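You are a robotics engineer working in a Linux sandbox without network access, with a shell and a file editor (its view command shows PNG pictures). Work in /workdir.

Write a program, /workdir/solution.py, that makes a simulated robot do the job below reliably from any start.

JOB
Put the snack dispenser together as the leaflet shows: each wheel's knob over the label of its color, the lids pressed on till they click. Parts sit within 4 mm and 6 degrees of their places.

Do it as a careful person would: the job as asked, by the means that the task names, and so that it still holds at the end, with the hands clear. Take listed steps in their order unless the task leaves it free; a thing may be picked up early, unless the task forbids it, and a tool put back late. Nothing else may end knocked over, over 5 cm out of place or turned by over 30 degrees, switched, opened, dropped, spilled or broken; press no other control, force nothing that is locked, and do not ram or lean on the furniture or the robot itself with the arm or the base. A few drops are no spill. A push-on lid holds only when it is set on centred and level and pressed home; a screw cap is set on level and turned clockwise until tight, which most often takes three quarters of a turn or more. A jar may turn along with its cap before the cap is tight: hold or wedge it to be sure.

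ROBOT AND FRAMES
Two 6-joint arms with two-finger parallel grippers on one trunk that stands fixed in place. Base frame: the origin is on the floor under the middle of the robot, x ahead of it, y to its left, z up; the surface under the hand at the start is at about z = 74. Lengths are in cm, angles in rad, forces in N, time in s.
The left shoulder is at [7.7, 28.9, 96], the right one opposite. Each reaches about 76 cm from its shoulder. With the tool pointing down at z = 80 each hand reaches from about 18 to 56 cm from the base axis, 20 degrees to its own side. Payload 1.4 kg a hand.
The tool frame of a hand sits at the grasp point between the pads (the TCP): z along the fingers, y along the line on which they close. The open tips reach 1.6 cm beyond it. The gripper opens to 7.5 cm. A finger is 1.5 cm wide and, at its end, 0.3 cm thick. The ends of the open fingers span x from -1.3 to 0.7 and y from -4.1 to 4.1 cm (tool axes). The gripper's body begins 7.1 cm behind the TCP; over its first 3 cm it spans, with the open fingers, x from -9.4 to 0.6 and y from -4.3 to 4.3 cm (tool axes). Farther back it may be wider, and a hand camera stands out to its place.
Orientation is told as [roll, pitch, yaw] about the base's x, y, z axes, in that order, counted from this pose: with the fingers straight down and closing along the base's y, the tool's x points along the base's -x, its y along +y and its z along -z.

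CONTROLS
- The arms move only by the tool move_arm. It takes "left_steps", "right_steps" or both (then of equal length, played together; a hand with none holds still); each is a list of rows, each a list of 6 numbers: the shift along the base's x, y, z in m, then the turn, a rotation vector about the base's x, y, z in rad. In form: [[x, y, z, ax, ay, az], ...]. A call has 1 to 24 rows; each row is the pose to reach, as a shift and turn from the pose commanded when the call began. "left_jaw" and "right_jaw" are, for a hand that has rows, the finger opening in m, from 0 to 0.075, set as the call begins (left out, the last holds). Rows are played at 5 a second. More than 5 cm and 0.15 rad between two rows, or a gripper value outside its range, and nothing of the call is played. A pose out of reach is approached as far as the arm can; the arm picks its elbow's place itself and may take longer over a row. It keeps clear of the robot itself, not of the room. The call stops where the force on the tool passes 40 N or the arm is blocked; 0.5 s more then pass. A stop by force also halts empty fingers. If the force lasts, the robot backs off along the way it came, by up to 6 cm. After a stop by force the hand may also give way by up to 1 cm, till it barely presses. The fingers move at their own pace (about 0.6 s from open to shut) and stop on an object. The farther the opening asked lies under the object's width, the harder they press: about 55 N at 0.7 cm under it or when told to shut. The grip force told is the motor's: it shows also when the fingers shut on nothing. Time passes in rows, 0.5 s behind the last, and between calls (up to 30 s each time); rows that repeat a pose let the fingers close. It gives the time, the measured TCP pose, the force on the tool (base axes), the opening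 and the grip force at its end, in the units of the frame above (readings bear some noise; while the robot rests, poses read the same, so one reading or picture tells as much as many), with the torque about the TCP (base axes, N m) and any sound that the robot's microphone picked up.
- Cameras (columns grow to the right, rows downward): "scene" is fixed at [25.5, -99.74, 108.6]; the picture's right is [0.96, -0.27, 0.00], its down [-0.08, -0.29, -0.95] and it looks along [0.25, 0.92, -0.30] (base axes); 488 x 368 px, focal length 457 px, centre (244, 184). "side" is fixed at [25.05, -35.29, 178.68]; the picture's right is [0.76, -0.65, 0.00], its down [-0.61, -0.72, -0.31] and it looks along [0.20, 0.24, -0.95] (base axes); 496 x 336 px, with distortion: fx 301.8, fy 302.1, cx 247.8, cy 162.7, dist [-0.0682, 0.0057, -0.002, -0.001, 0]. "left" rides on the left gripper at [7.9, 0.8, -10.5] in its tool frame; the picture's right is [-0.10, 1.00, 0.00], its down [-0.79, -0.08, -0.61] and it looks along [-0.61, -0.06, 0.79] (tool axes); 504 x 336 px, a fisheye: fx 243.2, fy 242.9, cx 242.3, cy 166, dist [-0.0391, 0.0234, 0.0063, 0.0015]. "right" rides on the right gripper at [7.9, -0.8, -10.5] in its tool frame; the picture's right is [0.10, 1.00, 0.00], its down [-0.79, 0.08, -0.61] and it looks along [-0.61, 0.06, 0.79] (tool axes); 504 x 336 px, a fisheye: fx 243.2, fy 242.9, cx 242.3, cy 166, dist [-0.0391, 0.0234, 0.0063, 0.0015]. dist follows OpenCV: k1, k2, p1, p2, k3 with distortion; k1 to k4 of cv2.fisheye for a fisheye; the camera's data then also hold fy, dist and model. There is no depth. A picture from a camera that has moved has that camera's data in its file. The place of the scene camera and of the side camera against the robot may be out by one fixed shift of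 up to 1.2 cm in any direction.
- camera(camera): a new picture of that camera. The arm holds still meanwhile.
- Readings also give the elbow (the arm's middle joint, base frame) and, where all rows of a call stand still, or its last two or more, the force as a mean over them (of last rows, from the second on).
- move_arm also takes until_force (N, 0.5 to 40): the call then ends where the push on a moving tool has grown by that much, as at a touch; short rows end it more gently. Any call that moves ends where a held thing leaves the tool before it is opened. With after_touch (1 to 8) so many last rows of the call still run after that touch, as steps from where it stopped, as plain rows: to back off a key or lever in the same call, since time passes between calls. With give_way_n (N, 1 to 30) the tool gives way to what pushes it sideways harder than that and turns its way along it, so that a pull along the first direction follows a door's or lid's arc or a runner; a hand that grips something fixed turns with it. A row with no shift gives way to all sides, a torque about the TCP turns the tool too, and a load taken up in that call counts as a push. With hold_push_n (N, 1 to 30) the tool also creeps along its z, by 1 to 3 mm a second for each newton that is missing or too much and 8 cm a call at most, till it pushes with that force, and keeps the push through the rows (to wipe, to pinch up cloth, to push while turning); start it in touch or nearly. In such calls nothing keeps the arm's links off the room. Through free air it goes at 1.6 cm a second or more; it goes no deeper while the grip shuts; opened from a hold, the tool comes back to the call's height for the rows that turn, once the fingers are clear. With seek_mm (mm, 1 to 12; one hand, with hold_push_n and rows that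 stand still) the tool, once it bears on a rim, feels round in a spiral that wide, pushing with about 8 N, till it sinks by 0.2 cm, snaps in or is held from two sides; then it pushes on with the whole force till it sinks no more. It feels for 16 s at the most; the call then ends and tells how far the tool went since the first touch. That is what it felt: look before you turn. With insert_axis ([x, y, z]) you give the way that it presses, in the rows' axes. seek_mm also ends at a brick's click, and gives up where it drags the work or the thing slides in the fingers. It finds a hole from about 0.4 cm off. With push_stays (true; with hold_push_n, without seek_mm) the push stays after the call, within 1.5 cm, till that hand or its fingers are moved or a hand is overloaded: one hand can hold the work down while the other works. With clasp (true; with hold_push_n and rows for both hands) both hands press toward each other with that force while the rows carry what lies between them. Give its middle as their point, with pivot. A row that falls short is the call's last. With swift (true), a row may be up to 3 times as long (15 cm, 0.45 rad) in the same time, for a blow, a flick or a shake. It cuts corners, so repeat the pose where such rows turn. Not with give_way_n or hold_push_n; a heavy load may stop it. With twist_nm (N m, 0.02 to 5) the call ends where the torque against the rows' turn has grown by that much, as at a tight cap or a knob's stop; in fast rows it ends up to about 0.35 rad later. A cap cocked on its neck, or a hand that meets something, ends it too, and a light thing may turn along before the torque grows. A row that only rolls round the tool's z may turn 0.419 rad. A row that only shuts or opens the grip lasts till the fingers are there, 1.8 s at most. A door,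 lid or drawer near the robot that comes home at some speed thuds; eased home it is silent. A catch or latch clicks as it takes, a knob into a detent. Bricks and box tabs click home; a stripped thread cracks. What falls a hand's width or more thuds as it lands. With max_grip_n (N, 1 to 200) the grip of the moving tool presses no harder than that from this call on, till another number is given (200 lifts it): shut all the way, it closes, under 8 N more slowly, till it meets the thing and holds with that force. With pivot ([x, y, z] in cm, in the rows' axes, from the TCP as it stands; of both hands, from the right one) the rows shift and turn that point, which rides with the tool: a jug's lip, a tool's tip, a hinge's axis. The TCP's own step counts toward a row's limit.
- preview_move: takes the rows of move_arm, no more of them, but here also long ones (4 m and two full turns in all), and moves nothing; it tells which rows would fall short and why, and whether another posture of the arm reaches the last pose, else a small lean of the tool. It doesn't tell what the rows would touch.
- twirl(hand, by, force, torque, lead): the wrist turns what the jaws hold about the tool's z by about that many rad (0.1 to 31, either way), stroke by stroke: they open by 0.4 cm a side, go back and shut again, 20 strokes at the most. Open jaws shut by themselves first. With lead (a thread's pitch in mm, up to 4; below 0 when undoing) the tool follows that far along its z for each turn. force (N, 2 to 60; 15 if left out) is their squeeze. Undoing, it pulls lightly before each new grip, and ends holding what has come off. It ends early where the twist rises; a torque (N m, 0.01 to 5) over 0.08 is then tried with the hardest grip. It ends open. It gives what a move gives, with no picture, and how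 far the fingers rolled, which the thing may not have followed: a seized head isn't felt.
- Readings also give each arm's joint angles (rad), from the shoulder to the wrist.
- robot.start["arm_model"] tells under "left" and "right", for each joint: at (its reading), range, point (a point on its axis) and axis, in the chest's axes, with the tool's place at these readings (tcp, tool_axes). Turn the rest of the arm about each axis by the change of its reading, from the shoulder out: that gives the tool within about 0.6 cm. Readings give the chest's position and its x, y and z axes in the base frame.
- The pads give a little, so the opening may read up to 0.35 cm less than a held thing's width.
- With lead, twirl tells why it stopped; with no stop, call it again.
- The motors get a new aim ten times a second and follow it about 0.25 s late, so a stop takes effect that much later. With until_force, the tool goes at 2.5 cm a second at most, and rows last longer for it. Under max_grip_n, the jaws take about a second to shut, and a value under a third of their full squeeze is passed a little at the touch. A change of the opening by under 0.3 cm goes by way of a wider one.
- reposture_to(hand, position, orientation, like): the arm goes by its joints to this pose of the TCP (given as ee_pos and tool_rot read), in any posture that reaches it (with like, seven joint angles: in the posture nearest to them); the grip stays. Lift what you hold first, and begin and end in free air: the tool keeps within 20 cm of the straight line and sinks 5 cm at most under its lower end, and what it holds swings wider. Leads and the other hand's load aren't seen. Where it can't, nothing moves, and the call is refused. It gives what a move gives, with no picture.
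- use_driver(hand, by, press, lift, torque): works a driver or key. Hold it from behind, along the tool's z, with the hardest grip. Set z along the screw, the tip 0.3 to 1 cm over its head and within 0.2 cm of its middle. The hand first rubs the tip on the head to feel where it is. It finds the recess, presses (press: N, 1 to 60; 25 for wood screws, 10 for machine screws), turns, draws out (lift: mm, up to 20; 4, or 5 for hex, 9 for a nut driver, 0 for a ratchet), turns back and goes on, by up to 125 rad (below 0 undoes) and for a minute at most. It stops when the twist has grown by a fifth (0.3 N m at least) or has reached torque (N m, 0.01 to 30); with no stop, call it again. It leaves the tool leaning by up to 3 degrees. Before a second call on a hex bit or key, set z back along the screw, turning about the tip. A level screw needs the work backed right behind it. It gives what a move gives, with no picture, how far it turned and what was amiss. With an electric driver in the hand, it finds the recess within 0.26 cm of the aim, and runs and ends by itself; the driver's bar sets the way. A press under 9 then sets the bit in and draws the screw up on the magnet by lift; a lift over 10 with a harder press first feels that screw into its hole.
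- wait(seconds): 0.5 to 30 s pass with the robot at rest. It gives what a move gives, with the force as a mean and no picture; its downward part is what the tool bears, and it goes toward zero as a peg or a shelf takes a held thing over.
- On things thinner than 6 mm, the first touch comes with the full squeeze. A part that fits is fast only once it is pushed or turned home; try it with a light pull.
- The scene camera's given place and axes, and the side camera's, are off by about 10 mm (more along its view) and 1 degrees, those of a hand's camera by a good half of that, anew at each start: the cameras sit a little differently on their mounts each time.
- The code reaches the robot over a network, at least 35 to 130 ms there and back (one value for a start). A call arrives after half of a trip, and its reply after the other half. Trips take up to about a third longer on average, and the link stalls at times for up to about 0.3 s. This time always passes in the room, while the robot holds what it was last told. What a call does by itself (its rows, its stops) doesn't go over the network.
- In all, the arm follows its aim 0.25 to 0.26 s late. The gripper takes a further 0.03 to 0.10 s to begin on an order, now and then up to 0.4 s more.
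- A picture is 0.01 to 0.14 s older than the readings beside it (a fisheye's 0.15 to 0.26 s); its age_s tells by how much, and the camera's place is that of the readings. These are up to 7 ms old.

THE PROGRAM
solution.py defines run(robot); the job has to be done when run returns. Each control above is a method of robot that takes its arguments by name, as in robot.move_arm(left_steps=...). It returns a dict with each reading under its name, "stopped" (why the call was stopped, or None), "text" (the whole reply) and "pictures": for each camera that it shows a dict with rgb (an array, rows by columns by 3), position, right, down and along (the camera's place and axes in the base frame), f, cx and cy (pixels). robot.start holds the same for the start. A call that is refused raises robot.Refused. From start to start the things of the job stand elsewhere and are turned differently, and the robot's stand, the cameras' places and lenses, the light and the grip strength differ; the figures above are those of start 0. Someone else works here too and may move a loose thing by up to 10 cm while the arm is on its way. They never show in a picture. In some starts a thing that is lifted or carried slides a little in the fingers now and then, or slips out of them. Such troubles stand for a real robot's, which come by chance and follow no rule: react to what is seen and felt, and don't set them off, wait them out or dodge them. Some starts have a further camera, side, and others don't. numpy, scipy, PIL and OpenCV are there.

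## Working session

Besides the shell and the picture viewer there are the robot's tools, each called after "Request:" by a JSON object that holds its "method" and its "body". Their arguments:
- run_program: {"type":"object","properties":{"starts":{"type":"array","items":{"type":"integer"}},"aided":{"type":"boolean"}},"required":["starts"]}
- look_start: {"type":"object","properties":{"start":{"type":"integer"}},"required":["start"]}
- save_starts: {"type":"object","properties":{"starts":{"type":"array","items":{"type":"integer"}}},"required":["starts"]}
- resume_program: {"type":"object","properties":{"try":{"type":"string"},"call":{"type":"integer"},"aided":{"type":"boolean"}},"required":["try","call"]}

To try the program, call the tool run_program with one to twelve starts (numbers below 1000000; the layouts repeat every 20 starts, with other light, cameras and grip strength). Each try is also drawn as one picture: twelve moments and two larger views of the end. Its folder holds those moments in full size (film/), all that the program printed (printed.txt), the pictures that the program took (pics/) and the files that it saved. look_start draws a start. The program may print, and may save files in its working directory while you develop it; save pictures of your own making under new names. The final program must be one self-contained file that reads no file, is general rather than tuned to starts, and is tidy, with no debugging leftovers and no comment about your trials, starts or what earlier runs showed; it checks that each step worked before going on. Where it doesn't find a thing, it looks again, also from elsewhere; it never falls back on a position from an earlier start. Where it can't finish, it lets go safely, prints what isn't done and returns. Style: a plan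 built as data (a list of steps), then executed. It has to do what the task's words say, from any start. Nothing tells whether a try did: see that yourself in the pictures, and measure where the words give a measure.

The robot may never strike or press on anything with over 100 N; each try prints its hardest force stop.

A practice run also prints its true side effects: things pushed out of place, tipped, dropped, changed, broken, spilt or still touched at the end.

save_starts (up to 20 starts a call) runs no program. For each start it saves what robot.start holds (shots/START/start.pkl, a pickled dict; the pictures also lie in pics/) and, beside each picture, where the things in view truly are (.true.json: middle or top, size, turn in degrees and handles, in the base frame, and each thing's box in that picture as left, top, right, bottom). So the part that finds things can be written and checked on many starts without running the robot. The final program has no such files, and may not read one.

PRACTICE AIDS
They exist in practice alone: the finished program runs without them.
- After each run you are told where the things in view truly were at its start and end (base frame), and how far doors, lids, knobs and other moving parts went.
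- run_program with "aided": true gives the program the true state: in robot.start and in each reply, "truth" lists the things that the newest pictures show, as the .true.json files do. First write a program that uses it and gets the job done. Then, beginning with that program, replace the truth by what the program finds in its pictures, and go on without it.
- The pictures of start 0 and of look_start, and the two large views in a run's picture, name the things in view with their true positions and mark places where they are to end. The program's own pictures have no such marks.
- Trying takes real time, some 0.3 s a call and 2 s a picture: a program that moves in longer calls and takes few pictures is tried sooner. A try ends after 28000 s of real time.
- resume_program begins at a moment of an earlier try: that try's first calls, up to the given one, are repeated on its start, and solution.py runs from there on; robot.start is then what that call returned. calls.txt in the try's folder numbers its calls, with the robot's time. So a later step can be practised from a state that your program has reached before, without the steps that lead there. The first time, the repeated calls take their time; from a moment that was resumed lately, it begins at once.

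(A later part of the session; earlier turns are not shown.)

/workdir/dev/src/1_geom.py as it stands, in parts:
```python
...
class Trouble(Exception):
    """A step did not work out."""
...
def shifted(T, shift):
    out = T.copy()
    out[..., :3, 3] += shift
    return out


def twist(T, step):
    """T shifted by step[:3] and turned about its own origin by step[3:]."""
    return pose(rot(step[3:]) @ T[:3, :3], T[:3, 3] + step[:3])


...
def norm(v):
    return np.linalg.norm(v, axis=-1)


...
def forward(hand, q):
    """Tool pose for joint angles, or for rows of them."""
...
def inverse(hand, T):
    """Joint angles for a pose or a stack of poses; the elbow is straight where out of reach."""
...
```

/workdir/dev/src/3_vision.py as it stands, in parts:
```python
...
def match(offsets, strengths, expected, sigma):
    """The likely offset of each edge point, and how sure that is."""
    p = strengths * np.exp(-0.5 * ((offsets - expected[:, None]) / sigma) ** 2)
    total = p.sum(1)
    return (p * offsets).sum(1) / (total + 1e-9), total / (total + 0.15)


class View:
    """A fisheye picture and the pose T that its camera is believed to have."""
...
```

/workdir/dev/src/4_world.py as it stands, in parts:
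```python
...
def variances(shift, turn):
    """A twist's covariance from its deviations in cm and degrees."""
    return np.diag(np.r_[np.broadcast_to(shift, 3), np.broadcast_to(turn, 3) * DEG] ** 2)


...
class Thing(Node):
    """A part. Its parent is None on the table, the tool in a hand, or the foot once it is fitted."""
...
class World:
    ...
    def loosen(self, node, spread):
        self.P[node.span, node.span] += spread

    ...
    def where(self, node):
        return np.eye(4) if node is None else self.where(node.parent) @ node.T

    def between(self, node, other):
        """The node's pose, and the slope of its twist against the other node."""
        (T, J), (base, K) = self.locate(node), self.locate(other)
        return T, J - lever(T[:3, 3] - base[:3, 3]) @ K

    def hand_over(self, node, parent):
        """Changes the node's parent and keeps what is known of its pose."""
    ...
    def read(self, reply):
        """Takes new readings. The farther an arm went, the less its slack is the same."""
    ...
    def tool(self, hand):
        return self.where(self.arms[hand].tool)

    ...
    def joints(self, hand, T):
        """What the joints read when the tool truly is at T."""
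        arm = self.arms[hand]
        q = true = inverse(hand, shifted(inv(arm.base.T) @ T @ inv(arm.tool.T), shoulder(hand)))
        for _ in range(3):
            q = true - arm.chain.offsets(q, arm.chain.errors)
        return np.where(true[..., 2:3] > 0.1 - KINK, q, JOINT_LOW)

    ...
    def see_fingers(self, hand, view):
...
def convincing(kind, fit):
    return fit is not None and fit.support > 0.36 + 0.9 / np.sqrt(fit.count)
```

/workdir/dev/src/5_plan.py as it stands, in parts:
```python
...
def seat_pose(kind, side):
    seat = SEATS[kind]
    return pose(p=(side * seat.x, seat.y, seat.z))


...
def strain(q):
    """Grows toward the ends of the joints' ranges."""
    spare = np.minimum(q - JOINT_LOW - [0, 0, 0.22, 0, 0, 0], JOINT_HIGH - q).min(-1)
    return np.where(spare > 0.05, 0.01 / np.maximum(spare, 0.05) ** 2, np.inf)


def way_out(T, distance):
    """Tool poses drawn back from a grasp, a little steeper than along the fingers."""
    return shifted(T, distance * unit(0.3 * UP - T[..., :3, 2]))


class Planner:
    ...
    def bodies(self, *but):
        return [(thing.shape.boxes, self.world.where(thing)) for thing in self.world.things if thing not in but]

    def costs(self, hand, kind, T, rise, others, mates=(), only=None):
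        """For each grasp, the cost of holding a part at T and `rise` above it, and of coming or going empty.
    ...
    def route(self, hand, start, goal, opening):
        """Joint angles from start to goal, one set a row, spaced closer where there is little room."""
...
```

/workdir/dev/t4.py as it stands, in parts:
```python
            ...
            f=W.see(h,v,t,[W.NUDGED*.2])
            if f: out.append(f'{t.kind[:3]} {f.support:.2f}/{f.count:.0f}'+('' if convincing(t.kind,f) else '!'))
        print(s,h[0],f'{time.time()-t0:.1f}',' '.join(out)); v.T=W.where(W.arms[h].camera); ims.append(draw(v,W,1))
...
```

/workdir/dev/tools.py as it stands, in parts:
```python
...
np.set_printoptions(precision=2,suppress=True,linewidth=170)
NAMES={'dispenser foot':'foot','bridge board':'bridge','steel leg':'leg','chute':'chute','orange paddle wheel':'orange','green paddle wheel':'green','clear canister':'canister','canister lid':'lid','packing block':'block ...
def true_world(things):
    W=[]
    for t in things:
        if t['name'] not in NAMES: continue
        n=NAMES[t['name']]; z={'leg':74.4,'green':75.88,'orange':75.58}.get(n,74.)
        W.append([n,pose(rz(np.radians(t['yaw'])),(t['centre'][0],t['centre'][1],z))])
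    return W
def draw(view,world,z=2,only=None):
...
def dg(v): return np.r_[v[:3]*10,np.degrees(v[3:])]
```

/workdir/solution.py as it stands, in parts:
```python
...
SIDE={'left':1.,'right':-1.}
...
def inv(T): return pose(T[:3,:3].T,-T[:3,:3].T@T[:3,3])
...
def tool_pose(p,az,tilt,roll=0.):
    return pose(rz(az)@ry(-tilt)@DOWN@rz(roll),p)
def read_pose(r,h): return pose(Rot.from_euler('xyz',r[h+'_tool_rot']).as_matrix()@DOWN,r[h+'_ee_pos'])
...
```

```bash
cd /workdir/dev; cat > src/6_move.py <<'EOF'


# -------------------------------------------------------------------- motion

class Mover:
    """Moves the arms to true poses and keeps the world model up to date."""

    def __init__(self, robot):
        self.robot, self.reply = robot, robot.start
        self.world = World(robot.start)
        self.planner = Planner(self.world)
        self.aims = {hand: self.reading(hand) for hand in SIDE}

    def reading(self, hand):
        return read_pose(self.reply, hand)

    def play(self, hand, aims, jaw=None, **options):
        """Plays poses as the arm reads them. Tells whether all were played."""
        if jaw is not None:
            options[hand + '_jaw'] = jaw / 100
        for first in range(0, len(aims), 24):
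            part = aims[first:first + 24]
            options[hand + '_steps'] = [(gap(T, self.aims[hand]) * [0.01, 0.01, 0.01, 1, 1, 1]).tolist() for T in part]
            self.reply = self.robot.move_arm(**options)
            self.world.read(self.reply)
            cut_short = self.reply['stopped'] or 'out of reach' in self.reply['text']
            self.aims[hand] = self.reading(hand) if cut_short or 'hold_push_n' in options else part[-1]
            if cut_short:
                return False
        return True

    def aim_for(self, hand, T):
        return forward(hand, self.world.joints(hand, T))

    def travel(self, hand, T, jaw=None):
        """Goes to T by a free way."""
        start, goal = inverse(hand, self.reading(hand)), self.world.joints(hand, T)
        if not np.isfinite(strain(goal) if jaw is None else 0) and False:
            raise Trouble('out of reach')
        opening = max(self.world.widths[hand], jaw or 0)
        if not self.play(hand, forward(hand, self.planner.route(hand, start, goal, opening)), jaw):
            raise Trouble('the %s arm was stopped on its way' % hand)

    def line(self, hand, aim, pace):
        step = gap(aim, self.aims[hand])
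        count = 1 + int(max(norm(step[:3]) / pace, norm(step[3:]) / 0.1))
        return [twist(self.aims[hand], step * (k + 1) / count) for k in range(count)]

    def slide(self, hand, T, pace=1.0, **options):
        """Goes straight to T, making up for how far the arm now hangs off its aim."""
        aim = twist(self.aims[hand], gap(self.aim_for(hand, T), self.reading(hand)))
        return self.play(hand, self.line(hand, aim, pace), **options)

    def settle(self, hand, T, within=0.06, tries=5):
        """Corrects the aim till the tool rests at T."""
        for _ in range(tries):
            error = gap(T, self.world.tool(hand))
            if norm(error[:3]) < within and norm(error[3:]) < within / 10:
                return
            self.slide(hand, T)

    def jaw(self, hand, opening, **options):
        self.play(hand, [self.aims[hand]] * 4, opening, **options)
        return self.reply[hand + '_width']

    def picture(self, hand):
        self.play(hand, [self.aims[hand]])
        return View(self.robot.camera(camera=hand)['pictures'][hand])
EOF
cat > log.py <<'EOF'
LOG=open('log.txt','w'); NPIC=[0]
def say(*a): print(*a,file=LOG,flush=True)
_play=Mover.play
def play(self,hand,aims,jaw=None,**o):
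    a0=self.reading(hand); ok=_play(self,hand,aims,jaw,**dict(o)); r=self.reply
    if len(aims)>1 or o or not ok or norm(gap(a0,self.reading(hand))[:3])>.03:
        say(f"   t{r['time_s']:.1f} {hand[0]} n{len(aims)} {'' if jaw is None else 'jaw%.1f'%jaw} {o or ''} at{self.world.tool(hand)[:3,3]} off{dg(gap(self.reading(hand),aims[-1])).round(1)} F{np.array(r[hand+'_contact_force']).round(0)} w{r[hand+'_width']} g{r[hand+'_finger_force']}", (r['stopped'] or ''), [l for l in r['text'].split('\n') if not re.match(r'(left|right|chest|time)[ _]',l) and l.strip()] if not ok or o or 'sound' in r['text'] else '')
    return ok
Mover.play=play
import re
def keep(self,hand,view,tag):
    view.T=self.world.where(self.world.arms[hand].camera); NPIC[0]+=1
    cv2.imwrite(f'v{NPIC[0]:03d}_{hand[0]}_{tag}.jpg',draw(view,self.world,2),[1,88])
EOF
cat > x1.py <<'EOF'
RANK=['foot','bridge','block','lid','canister','chute','green','orange','leg']
class X(Mover):
    def look(s,hand,tag='',slips={}):
        v=s.picture(hand); W=s.world; W.see_fingers(hand,v); out=[]
        for t in sorted(W.things,key=lambda t:RANK.index(t.kind)):
            T0=t.T.copy(); inh=t.parent in [a.tool for a in W.arms.values()]
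            f=W.see(hand,v,t,slips.get(t) or [W.IN_HAND*.3 if inh else W.SEATED if t.parent else W.NUDGED*.3])
            if f: out.append(f'{t.kind[:3]} {f.support:.2f}/{f.count:.0f}'+('' if convincing(t.kind,f) else '!')+(str(dg(gap(t.T,T0)).round(1)) if t.parent else ''))
        keep(s,hand,v,tag); say(f'LOOK {NPIC[0]} {hand} {tag}',' '.join(out))
    def setup(s):
        W=s.world
        for n,T in true_world(s.robot.start['truth']):
            W.things.append(W.add(Thing(n,T),variances((.1,.1,.01),(.1,.1,.7))))
        for h in SIDE:
            s.look(h,'start')
        for h in SIDE:
            k=SIDE[h]
            for p,az,t,ro in (((37,15,102),-.5,17,0),((47,30,100),-.1,20,-.5)):
                s.travel(h,tool_pose((p[0],p[1]*k,p[2]),az*k,t*DEG,ro*k),3.); s.look(h,'over')
            s.park(h)
    def park(s,h): s.travel(h,tool_pose((27,48*SIDE[h],100),.6*SIDE[h],10*DEG))
    def of(s,kind): return [t for t in s.world.things if t.kind==kind]
    def choose(s,t,h,side):
        W=s.world; PL=s.planner; F=W.where(s.of('foot')[0]); seat=SEATS[t.kind]
        fitted=[x for x in W.things if x.parent is s.of('foot')[0] or x.kind=='foot']; loose=[x for x in W.things if x not in fitted]
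        c=PL.costs(h,t.kind,W.where(t),3,PL.bodies(t))+[g.cost for g in GRASPS[t.kind]]
        C=np.array([c+PL.costs(h,t.kind,F@seat_pose(t.kind,side)@R,seat.depth+1.5,PL.bodies(t,*fitted),PL.bodies(*loose),np.isfinite(c)) for R in seat.turns])
        i,j=np.unravel_index(C.argmin(),C.shape); say('choose',t.kind,h,C.min(),GRASPS[t.kind][j].T[:3,2:].T); return GRASPS[t.kind][j],seat_pose(t.kind,side)@seat.turns[i]
    def pick(s,t,h,g,rise=3.5,**o):
        W=s.world; at=lambda d: way_out(W.where(t)@g.T,d)
        s.travel(h,at(5),g.opening); s.look(h,'pre'); s.slide(h,at(2)); s.look(h,'near'); s.slide(h,at(0),.5); s.settle(h,at(0),.1,2); s.look(h,'at')
        say('grasp err',dg(gap(W.tool(h),at(0)))); s.jaw(h,0,**o); W.hand_over(t,W.arms[h].tool); W.loosen(t,variances((.15,.2,.15),(2,2,2)))
        if rise: s.slide(h,shifted(W.tool(h),rise*UP),.6); s.look(h,'held'); say('in hand vs plan',dg(gap(t.T,inv(g.T))))
    def above(s,t,h,seat,height):
        W=s.world; to=lambda z: shifted(W.where(s.of('foot')[0])@seat,z*UP)@inv(t.T)
        s.travel(h,to(height+1.5)); s.look(h,'above'); s.slide(h,to(height+.4),.5); s.look(h,'close'); s.settle(h,to(height+.4)); s.look(h,'close'); s.settle(h,to(height+.4)); s.rel(t,seat)
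        return to
    def rel(s,t,seat,tag=''):
        W=s.world; T,A=W.between(t,s.of('foot')[0]); say(' REL',tag,dg(gap(inv(W.where(s.of('foot')[0]))@T,seat)).round(1),'sd',dg(np.sqrt(np.diag(A@W.P@A.T))).round(1))
    def release(s,t,h,g,parent):
        W=s.world; s.jaw(h,g.opening); W.hand_over(t,parent); W.loosen(t,variances(.2,2)); s.slide(h,way_out(W.tool(h),5)); s.look(h,'left')
def run(robot):
    s=X(robot); s.setup(); W=s.world; foot=s.of('foot')[0]
    for t,side in zip(s.of('leg'),(-1,1)):
        h='right'; g,seat=s.choose(t,h,side); s.pick(t,h,g); to=s.above(t,h,seat,2.0)
        ok=s.slide(h,to(-1.5),.2,until_force=12); s.rel(t,seat,'down'); s.look(h,'down',{t:[variances(.3,3)]}); s.rel(t,seat)
        s.play(h,[s.aims[h]]*8,hold_push_n=15,insert_axis=[0,0,-1],seek_mm=4); s.rel(t,seat,'seek'); s.look(h,'seek',{t:[variances(.3,3)]}); s.rel(t,seat)
        s.release(t,h,g,foot); s.rel(t,seat)
    s.park('right'); t=s.of('bridge')[0]; h='left'; g,seat=s.choose(t,h,0); s.pick(t,h,g); to=s.above(t,h,seat,2.0)
    ok=s.slide(h,to(-1.5),.2,until_force=12); s.rel(t,seat,'down'); s.look(h,'down',{t:[variances(.3,3)]}); s.rel(t,seat)
    s.release(t,h,g,foot); s.rel(t,seat)
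EOF
cat > mk.sh <<'EOF'
#!/bin/bash
cd /workdir/dev; cat src/[1-6]*.py tools.py log.py "$@" > ../solution.py
EOF
chmod +x mk.sh; ./mk.sh x1.py
```

```text
(no output)
```

Request:
{"method": "run_program", "body": {"starts": [5], "aided": true}}

```text
start 5: the program ran to its end; ended at 185 s after 132 calls; force stops 0; side effects: none; picture: runs/007_start5/film.png
truly, at the start (base frame, cm): dispenser foot middle [46.0, -1.0, 75.9], turned -87.0 degrees; bridge board middle [32.3, -5.9, 74.8], turned -93.0 degrees; steel leg middle [48.9, -20.6, 79.6], turned -61.0 degrees; chute middle [55.7, 25.6, 78.4], turned 147.0 degrees; orange paddle wheel middle [61.6, 15.1, 75.6], turned 139.0 degrees; clear canister middle [43.8, 29.7, 79.6], turned 112.0 degrees; steel leg middle [52.3, -26.7, 79.6], turned -61.0 degrees; chute middle [34.6, 38.8, 78.4], turned -166.0 degrees; green paddle wheel middle [31.5, 13.4, 75.9], turned 126.0 degrees; clear canister middle [66.9, 32.5, 79.6], turned 11.0 degrees; canister lid middle [35.6, -26.1, 75.3], turned 43.0 degrees; canister lid middle [38.6, -42.7, 75.3], turned 23.0 degrees; packing block middle [50.6, -23.7, 75.3], turned -61.0 degrees
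truly, at the end (base frame, cm): dispenser foot middle [46.0, -1.0, 75.9], turned -87.0 degrees; bridge board middle [46.0, -1.0, 84.9], turned -87.0 degrees; steel leg middle [45.5, 9.8, 80.9], turned 77.0 degrees; chute middle [55.7, 25.6, 78.4], turned 147.0 degrees; orange paddle wheel middle [61.6, 15.1, 75.6], turned 139.0 degrees; clear canister middle [43.8, 29.7, 79.6], turned 112.0 degrees; steel leg middle [46.6, -11.8, 80.9], turned -56.0 degrees; chute middle [34.6, 38.8, 78.4], turned -166.0 degrees; green paddle wheel middle [31.5, 13.4, 75.9], turned 126.0 degrees; clear canister middle [66.9, 32.5, 79.6], turned 11.0 degrees; canister lid middle [35.6, -26.1, 75.3], turned 43.0 degrees; canister lid middle [38.6, -42.7, 75.3], turned 23.0 degrees; packing block middle [50.5, -23.6, 75.3], turned -61.0 degrees; leaflet middle [73.8, -12.9, 87.3], turned -99.0 degrees
```

```bash
cd /workdir/runs/007_start5; ls | head -20 | tr '\n' ' '; awk '/choose leg/{c++} c==1||/choose bridge/{p=1} c==2&&!/choose bridge/&&!b{p=0} /choose bridge/{b=1;p=1} p' log.txt | sed -E 's/ (foo|blo|lid|can|chu|gre|ora) [0-9.]+\/[0-9]+!?//g' | cut -c1-420
```

```text
calls.txt film film.png log.txt pics printed.txt solution.py v001_l_start.jpg v002_r_start.jpg v003_l_over.jpg v004_l_over.jpg v005_r_over.jpg v006_r_over.jpg v007_r_pre.jpg v008_r_near.jpg v009_r_at.jpg v010_r_held.jpg v011_r_above.jpg v012_r_close.jpg v013_r_close.jpg choose leg right 0.8385412293749563 [[ 0.5   0.   -0.87]
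 [ 0.    0.    7.  ]]
   t24.1 r n15 jaw4.0  at[ 47.9  -18.75  86.02] off[-0.5  1.4  0.2  0.5  0.4  0.2] F[-3. -2.  0.] w4.04 g0.1  
LOOK 7 right pre leg 0.71/60 leg 0.69/36
   t26.8 r n4   at[ 48.5  -19.82  83.38] off[-0.6  2.3  1.8  0.7 -0.2 -0.1] F[0. 1. 2.] w4.04 g0.0  
LOOK 8 right near leg 0.78/63 leg 0.63/28
   t29.5 r n5   at[ 48.92 -20.72  81.3 ] off[-0.5  1.1  0.7  0.3 -0.1 -0.4] F[-4. -0.  1.] w4.04 g0.2  
   t31.2 r n1   at[ 48.92 -20.64  81.32] off[-0.  -0.9 -1.  -0.4  0.2 -0.2] F[ 4.  1. -0.] w4.04 g0.1  
LOOK 9 right at leg 0.77/61 leg 0.61/21
grasp err [ 0.1  -1.34 -1.34 -0.23  0.12  0.25]
   t34.0 r n4 jaw0.0  at[ 48.94 -20.67  81.3 ] off[ 0.3 -0.4 -0.6 -0.2  0.2 -0.3] F[-2. -1.  0.] w1.88 g57.6  
   t35.8 r n6   at[ 48.86 -20.64  84.69] off[-0.5 -0.2 -1.8 -0.3  0.4 -0.1] F[ 4.  2. -2.] w1.88 g57.9  
LOOK 10 right held leg 0.77/61[-0.9  0.1  0.3 -0.1 -1.2  0.1]
in hand vs plan [-0.64  0.33 -0.98 -0.17 -1.31  0.31]
   t44.3 r n29   at[45.49  9.8  86.22] off[-0.2 -0.9  0.1 -0.4  0.2 -0.4] F[-3. -3.  0.] w1.88 g57.7  
LOOK 11 right above bri 0.85/23 leg 0.79/62[ 0.  -0.1 -0.2 -0.  -0.3 -0.1]
   t46.7 r n3   at[45.47  9.84 85.13] off[-0.7 -1.8  0.8 -0.2  0.1 -0.4] F[ 0. -0.  2.] w1.88 g57.4  
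LOOK 12 right close bri 0.80/30 leg 0.78/62[-0.  -0.  -0.1  0.1 -0.1  0.1]
   t48.8 r n1   at[45.68 10.07 85.04] off[ 0.7 -0.5  0.7 -0.   0.  -0.3] F[-6. -6. -0.] w1.88 g57.4  
   t49.6 r n1   at[45.49  9.85 84.72] off[ 0.3 -1.4 -2.5 -0.2  0.2 -0.3] F[ 7.  5. -1.] w1.88 g58.1  
   t50.4 r n1   at[45.45  9.96 85.08] off[-0.5 -1.2 -2.2 -0.2  0.3 -0.1] F[-2. -2. -3.] w1.88 g58.0  
   t51.2 r n1   at[45.45 10.   85.11] off[-1.3 -0.6 -1.4 -0.3  0.2  0. ] F[-1. -2. -2.] w1.88 g57.4  
   t52.3 r n1   at[45.42  9.76 84.91] off[-2.4 -2.4 -2.8 -0.5  0.3 -0.1] F[ 9.  6. -1.] w1.88 g58.0  
   t53.1 r n1   at[45.39  9.76 84.86] off[-2.7 -2.4 -3.3 -0.5  0.3 -0.1] F[ 0. -0. -2.] w1.88 g57.9  
LOOK 13 right close bri 0.82/34 leg 0.75/62[-0.   0.  -0.1  0.1 -0.1  0.2]
   t54.3 r n1   at[45.77 10.16 85.45] off[-0.4 -0.3  0.9 -0.1 -0.1 -0.2] F[-9. -7. -1.] w1.88 g57.9  
   t55.2 r n1   at[45.53  9.87 84.84] off[-0.4 -1.  -1.  -0.2  0.  -0.3] F[ 0.  1. -1.] w1.88 g58.0  
   t56.0 r n1   at[45.57  9.91 85.02] off[ 0.  -1.4 -1.1 -0.2  0.1 -0.4] F[-4. -2. -2.] w1.88 g58.4  
 REL  [ 0.3  0.3 23.9 -0.   0.1 -0.1] sd [0.5 0.5 0.5 0.4 0.2 2. ]
   t60.4 r n20  {'until_force': 12} at[45.45 10.03 82.45] off[-0.8 -0.6 12.  -0.   0.2 -0.2] F[-8. -7. -1.] w1.88 g57.8 stopped in row 19 (right hand): the force on the tool changed by as much as was asked; the commanded pose now lies on the row's line, as far along as the tool got ["stopped in row 19 (right hand): the force on the tool changed by as much as was asked; the commanded pose now lies on the row's line, a
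 REL down [-1.1 -0.9 -1.9 -0.2  0.2  0.1] sd [0.6 0.7 0.6 0.4 0.2 2. ]
   t61.2 r n1   at[45.48 10.06 82.47] off[ 0.3  0.3  0.2 -0.1  0.   0. ] F[-6. -6.  0.] w1.88 g58.4  
LOOK 14 right down bri 0.80/41 leg 0.75/43[ 0.  -0.   0.2  0.   0.3 -0. ]
 REL  [-0.7  0.1 -0.8 -0.2 -0.2  0.1] sd [0.1 0.3 0.2 0.3 0.1 1.8]
   t78.8 r n8  {'hold_push_n': 15, 'insert_axis': [0, 0, -1], 'seek_mm': 4} at[45.47 10.04 82.41] off[-0.6  0.7 -1.3  0.1 -0.4 -0.6] F[ 4.  1. 11.] w1.88 g57.6  ['the right tool went since the first touch: [-0.01, 0.0, -0.01]']
 REL seek [-1.4 -0.3 -2.4  0.2 -0.  -0.5] sd [0.3 0.4 0.3 0.3 0.1 1.8]
   t79.6 r n1   at[45.46 10.03 82.37] off[-0.1 -0.1 -0.3  0.   0.   0. ] F[ 3.  0. 11.] w1.88 g57.9  
LOOK 15 right seek bri 0.77/40 leg 0.74/42[ 0.   0.   0.2 -0.1  0.3 -0.1]
 REL  [-1.5  0.5 -1.5  0.3 -0.1 -0.3] sd [0.1 0.3 0.2 0.3 0.1 1.6]
   t81.6 r n4 jaw4.0  at[45.43 10.07 81.8 ] off[-1.   0.5 -7.2 -0.1  0.1  0.1] F[1. 1. 1.] w3.98 g0.0  
   t83.3 r n5   at[45.07  8.32 86.12] off[ -0.2   1.1 -10.   -0.2   0.1   0.2] F[8. 8. 1.] w3.98 g0.1  
LOOK 16 right left bri 0.81/41 leg 0.78/62[ 1.7  1.1  6.5 -0.4 -0.2 -0.1]
 REL  [-0.6  0.3 -2.3 -0.2 -0.4 -0.2] sd [0.5 1.5 0.7 1.1 0.4 2.5]
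choose bridge left 1.723460516903577 [[ 0.64  0.   -0.77]
 [-0.65  0.    1.98]]
   t152.2 l n22 jaw7.2  at[32.48 -2.65 80.13] off[-0.4  0.7 -1.2  0.3  0.6  0.4] F[-3.  2.  1.] w7.23 g0.0  
LOOK 27 left pre bri 0.77/155 leg 0.67/35[ 0.1 -0.2 -0.3 -0.3 -0.2 -0. ]
   t154.6 l n3   at[32.58 -4.34 77.74] off[ 0.9  0.  -0.4  0.   0.2  0.2] F[1. 0. 1.] w7.23 g0.1  
LOOK 28 left near bri 0.70/148 leg 0.73/30[ 0. -0.  0.  0.  0. -0.]
   t157.4 l n5   at[32.32 -5.4  75.87] off[ 0.4 -0.8 -1.3 -0.2  0.4  0.1] F[-3.  4.  2.] w7.23 g0.1  
   t158.3 l n1   at[32.32 -5.3  75.87] off[-0.3 -0.9 -2.2 -0.2  0.3  0.1] F[ 2. -0. -2.] w7.23 g0.0  
   t159.1 l n1   at[32.45 -5.25 75.9 ] off[ 0.3 -0.5 -2.7 -0.2  0.3  0.3] F[-2.  2. -1.] w7.23 g0.0  
LOOK 29 left at bri 0.63/140 leg 0.76/33[ 0.1 -0.1 -0.  -0.1 -0.1 -0. ]
grasp err [-0.31 -0.43 -1.03  0.09  0.03  0.22]
   t161.9 l n4 jaw0.0  at[32.32 -5.34 75.86] off[-0.  -0.6 -2.5 -0.2  0.2  0.2] F[ 0. -0. -1.] w5.57 g57.7  
   t163.7 l n6   at[32.13 -5.07 79.23] off[-1.9  2.1 -4.   0.2  0.6  0.3] F[ 0.  0. -2.] w5.57 g58.0  
LOOK 30 left held bri 0.61/136[-0.5 -0.9 -0.2  0.3 -0.2 -0.2] leg 0.67/52[ 0.  -0.   0.1  0.1  0.1  0. ]
in hand vs plan [-0.84 -0.28 -1.15  0.47 -0.36 -0.08]
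   t168.1 l n12   at[46.04 -0.31 89.53] off[-0.3  1.2 -1.6  0.7  0.5  0.6] F[-6.  3. -2.] w5.57 g58.6  
LOOK 31 left above bri 0.59/136[ 0.1 -0.   0.1  0.1  0.1 -0.1]
   t170.2 l n2   at[45.95 -0.35 88.45] off[-1.2  1.8 -2.5  0.9  0.9  1. ] F[ 3. -1.  1.] w5.57 g57.8  
LOOK 32 left close bri 0.59/136[-0. -0. -0. -0. -0.  0.]
   t172.2 l n1   at[46.03 -0.46 88.56] off[-1.3  1.6 -2.3  0.6  0.8  0.7] F[1. 0. 0.] w5.57 g57.8  
   t173.0 l n1   at[46.01 -0.46 88.51] off[-1.7  1.4 -2.6  0.4  0.6  0.5] F[ 3. -2. -0.] w5.57 g58.3  
   t173.9 l n1   at[45.99 -0.49 88.5 ] off[-1.9  1.1 -2.7  0.4  0.6  0.5] F[ 3. -1. -1.] w5.57 g58.2  
LOOK 33 left close bri 0.57/137[ 0.   0.1  0.   0.   0.  -0.1]
   t175.0 l n1   at[46.09 -0.44 88.52] off[-1.4  1.  -3.   0.2  0.5  0.4] F[-4.  1. -1.] w5.57 g57.6  
 REL  [ 0.2  0.4 23.8  0.1 -0.2 -0.1] sd [0.9 0.9 1.2 0.2 0.2 0.2]
   t179.7 l n20  {'until_force': 12} at[46.02 -0.64 85.84] off[-1.5 -0.9  9.1 -0.6  0.8  0. ] F[-5.  3.  0.] w5.57 g57.6 stopped in row 20 (left hand): the force on the tool changed by as much as was asked; the commanded pose now lies on the row's line, as far along as the tool got ["stopped in row 20 (left hand): the force on the tool changed by as much as was asked; the commanded pose now lies on the row's line, as
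 REL down [ 2.3 -0.4 -3.  -0.4 -0.8 -0.3] sd [0.9 0.9 1.2 0.2 0.2 0.2]
   t180.5 l n1   at[46.05 -0.64 85.87] off[0.3 0.  0.3 0.1 0.1 0. ] F[-5.  3.  0.] w5.57 g57.9  
LOOK 34 left down bri 0.58/124[-0.1  0.2 -0.2 -0.6  0.6  0.3]
 REL  [ 2.3  0.1 -2.5  0.1 -0.1 -0.1] sd [0.9 1.  1.2 0.2 0.5 0.2]
   t182.5 l n4 jaw7.2  at[46.09 -0.53 85.68] off[ 0.7  1.  -1.6  0.3  0.   0.1] F[ 3. -2.  0.] w7.17 g0.0  
   t184.1 l n5   at[46.06  2.1  89.82] off[ 1.8  1.4 -3.1  0.7 -0.4  0.3] F[ 1. -1. -2.] w7.17 g0.0  
LOOK 35 left left bri 0.74/149[-3.1 -0.4  2.  -0.3 -0.3 -0.3]
 REL  [-1.5 -0.5 -2.3 -0.1 -0.1 -0.4] sd [0.4 0.9 0.7 0.2 0.7 0.2]
```

```bash
cd /workdir; cat > dev/sh.py <<'EOF'
import sys,glob,cv2,numpy as np
run=glob.glob(f'/workdir/runs/{sys.argv[1]}*')[0]; ims=[]
for k in sys.argv[2:]:
    f=glob.glob(f'{run}/v{int(k):03d}_*')[0]; im=cv2.imread(f); im=im[60:,140:-140] if len(sys.argv)>3 else im
    if len(sys.argv)>6: im=cv2.resize(im,None,fx=.66,fy=.66,interpolation=cv2.INTER_AREA)
    cv2.putText(im,f.split('/')[-1][:-4],(5,18),0,.6,(255,255,0),2); ims.append(im)
n=1 if len(ims)==1 else 2 if len(ims)<=4 else 3
ims+=[np.zeros_like(ims[0])]*(-len(ims)%n)
cv2.imwrite('/workdir/v/a.png',np.vstack([np.hstack(ims[i:i+n]) for i in range(0,len(ims),n)]))
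EOF
python3 dev/sh.py 007 12 32; grep -o "the commanded pose now[^\"]*" runs/007_start5/log.txt | sort | uniq -c | cut -c1-400; grep -i -o "sound[^\"']*" runs/007_start5/log.txt | head; tail -5 runs/007_start5/printed.txt
```

```text
      3 the commanded pose now lies on the row's line, as far along as the tool got
      3 the commanded pose now lies on the row's line, as far along as the tool got [
```

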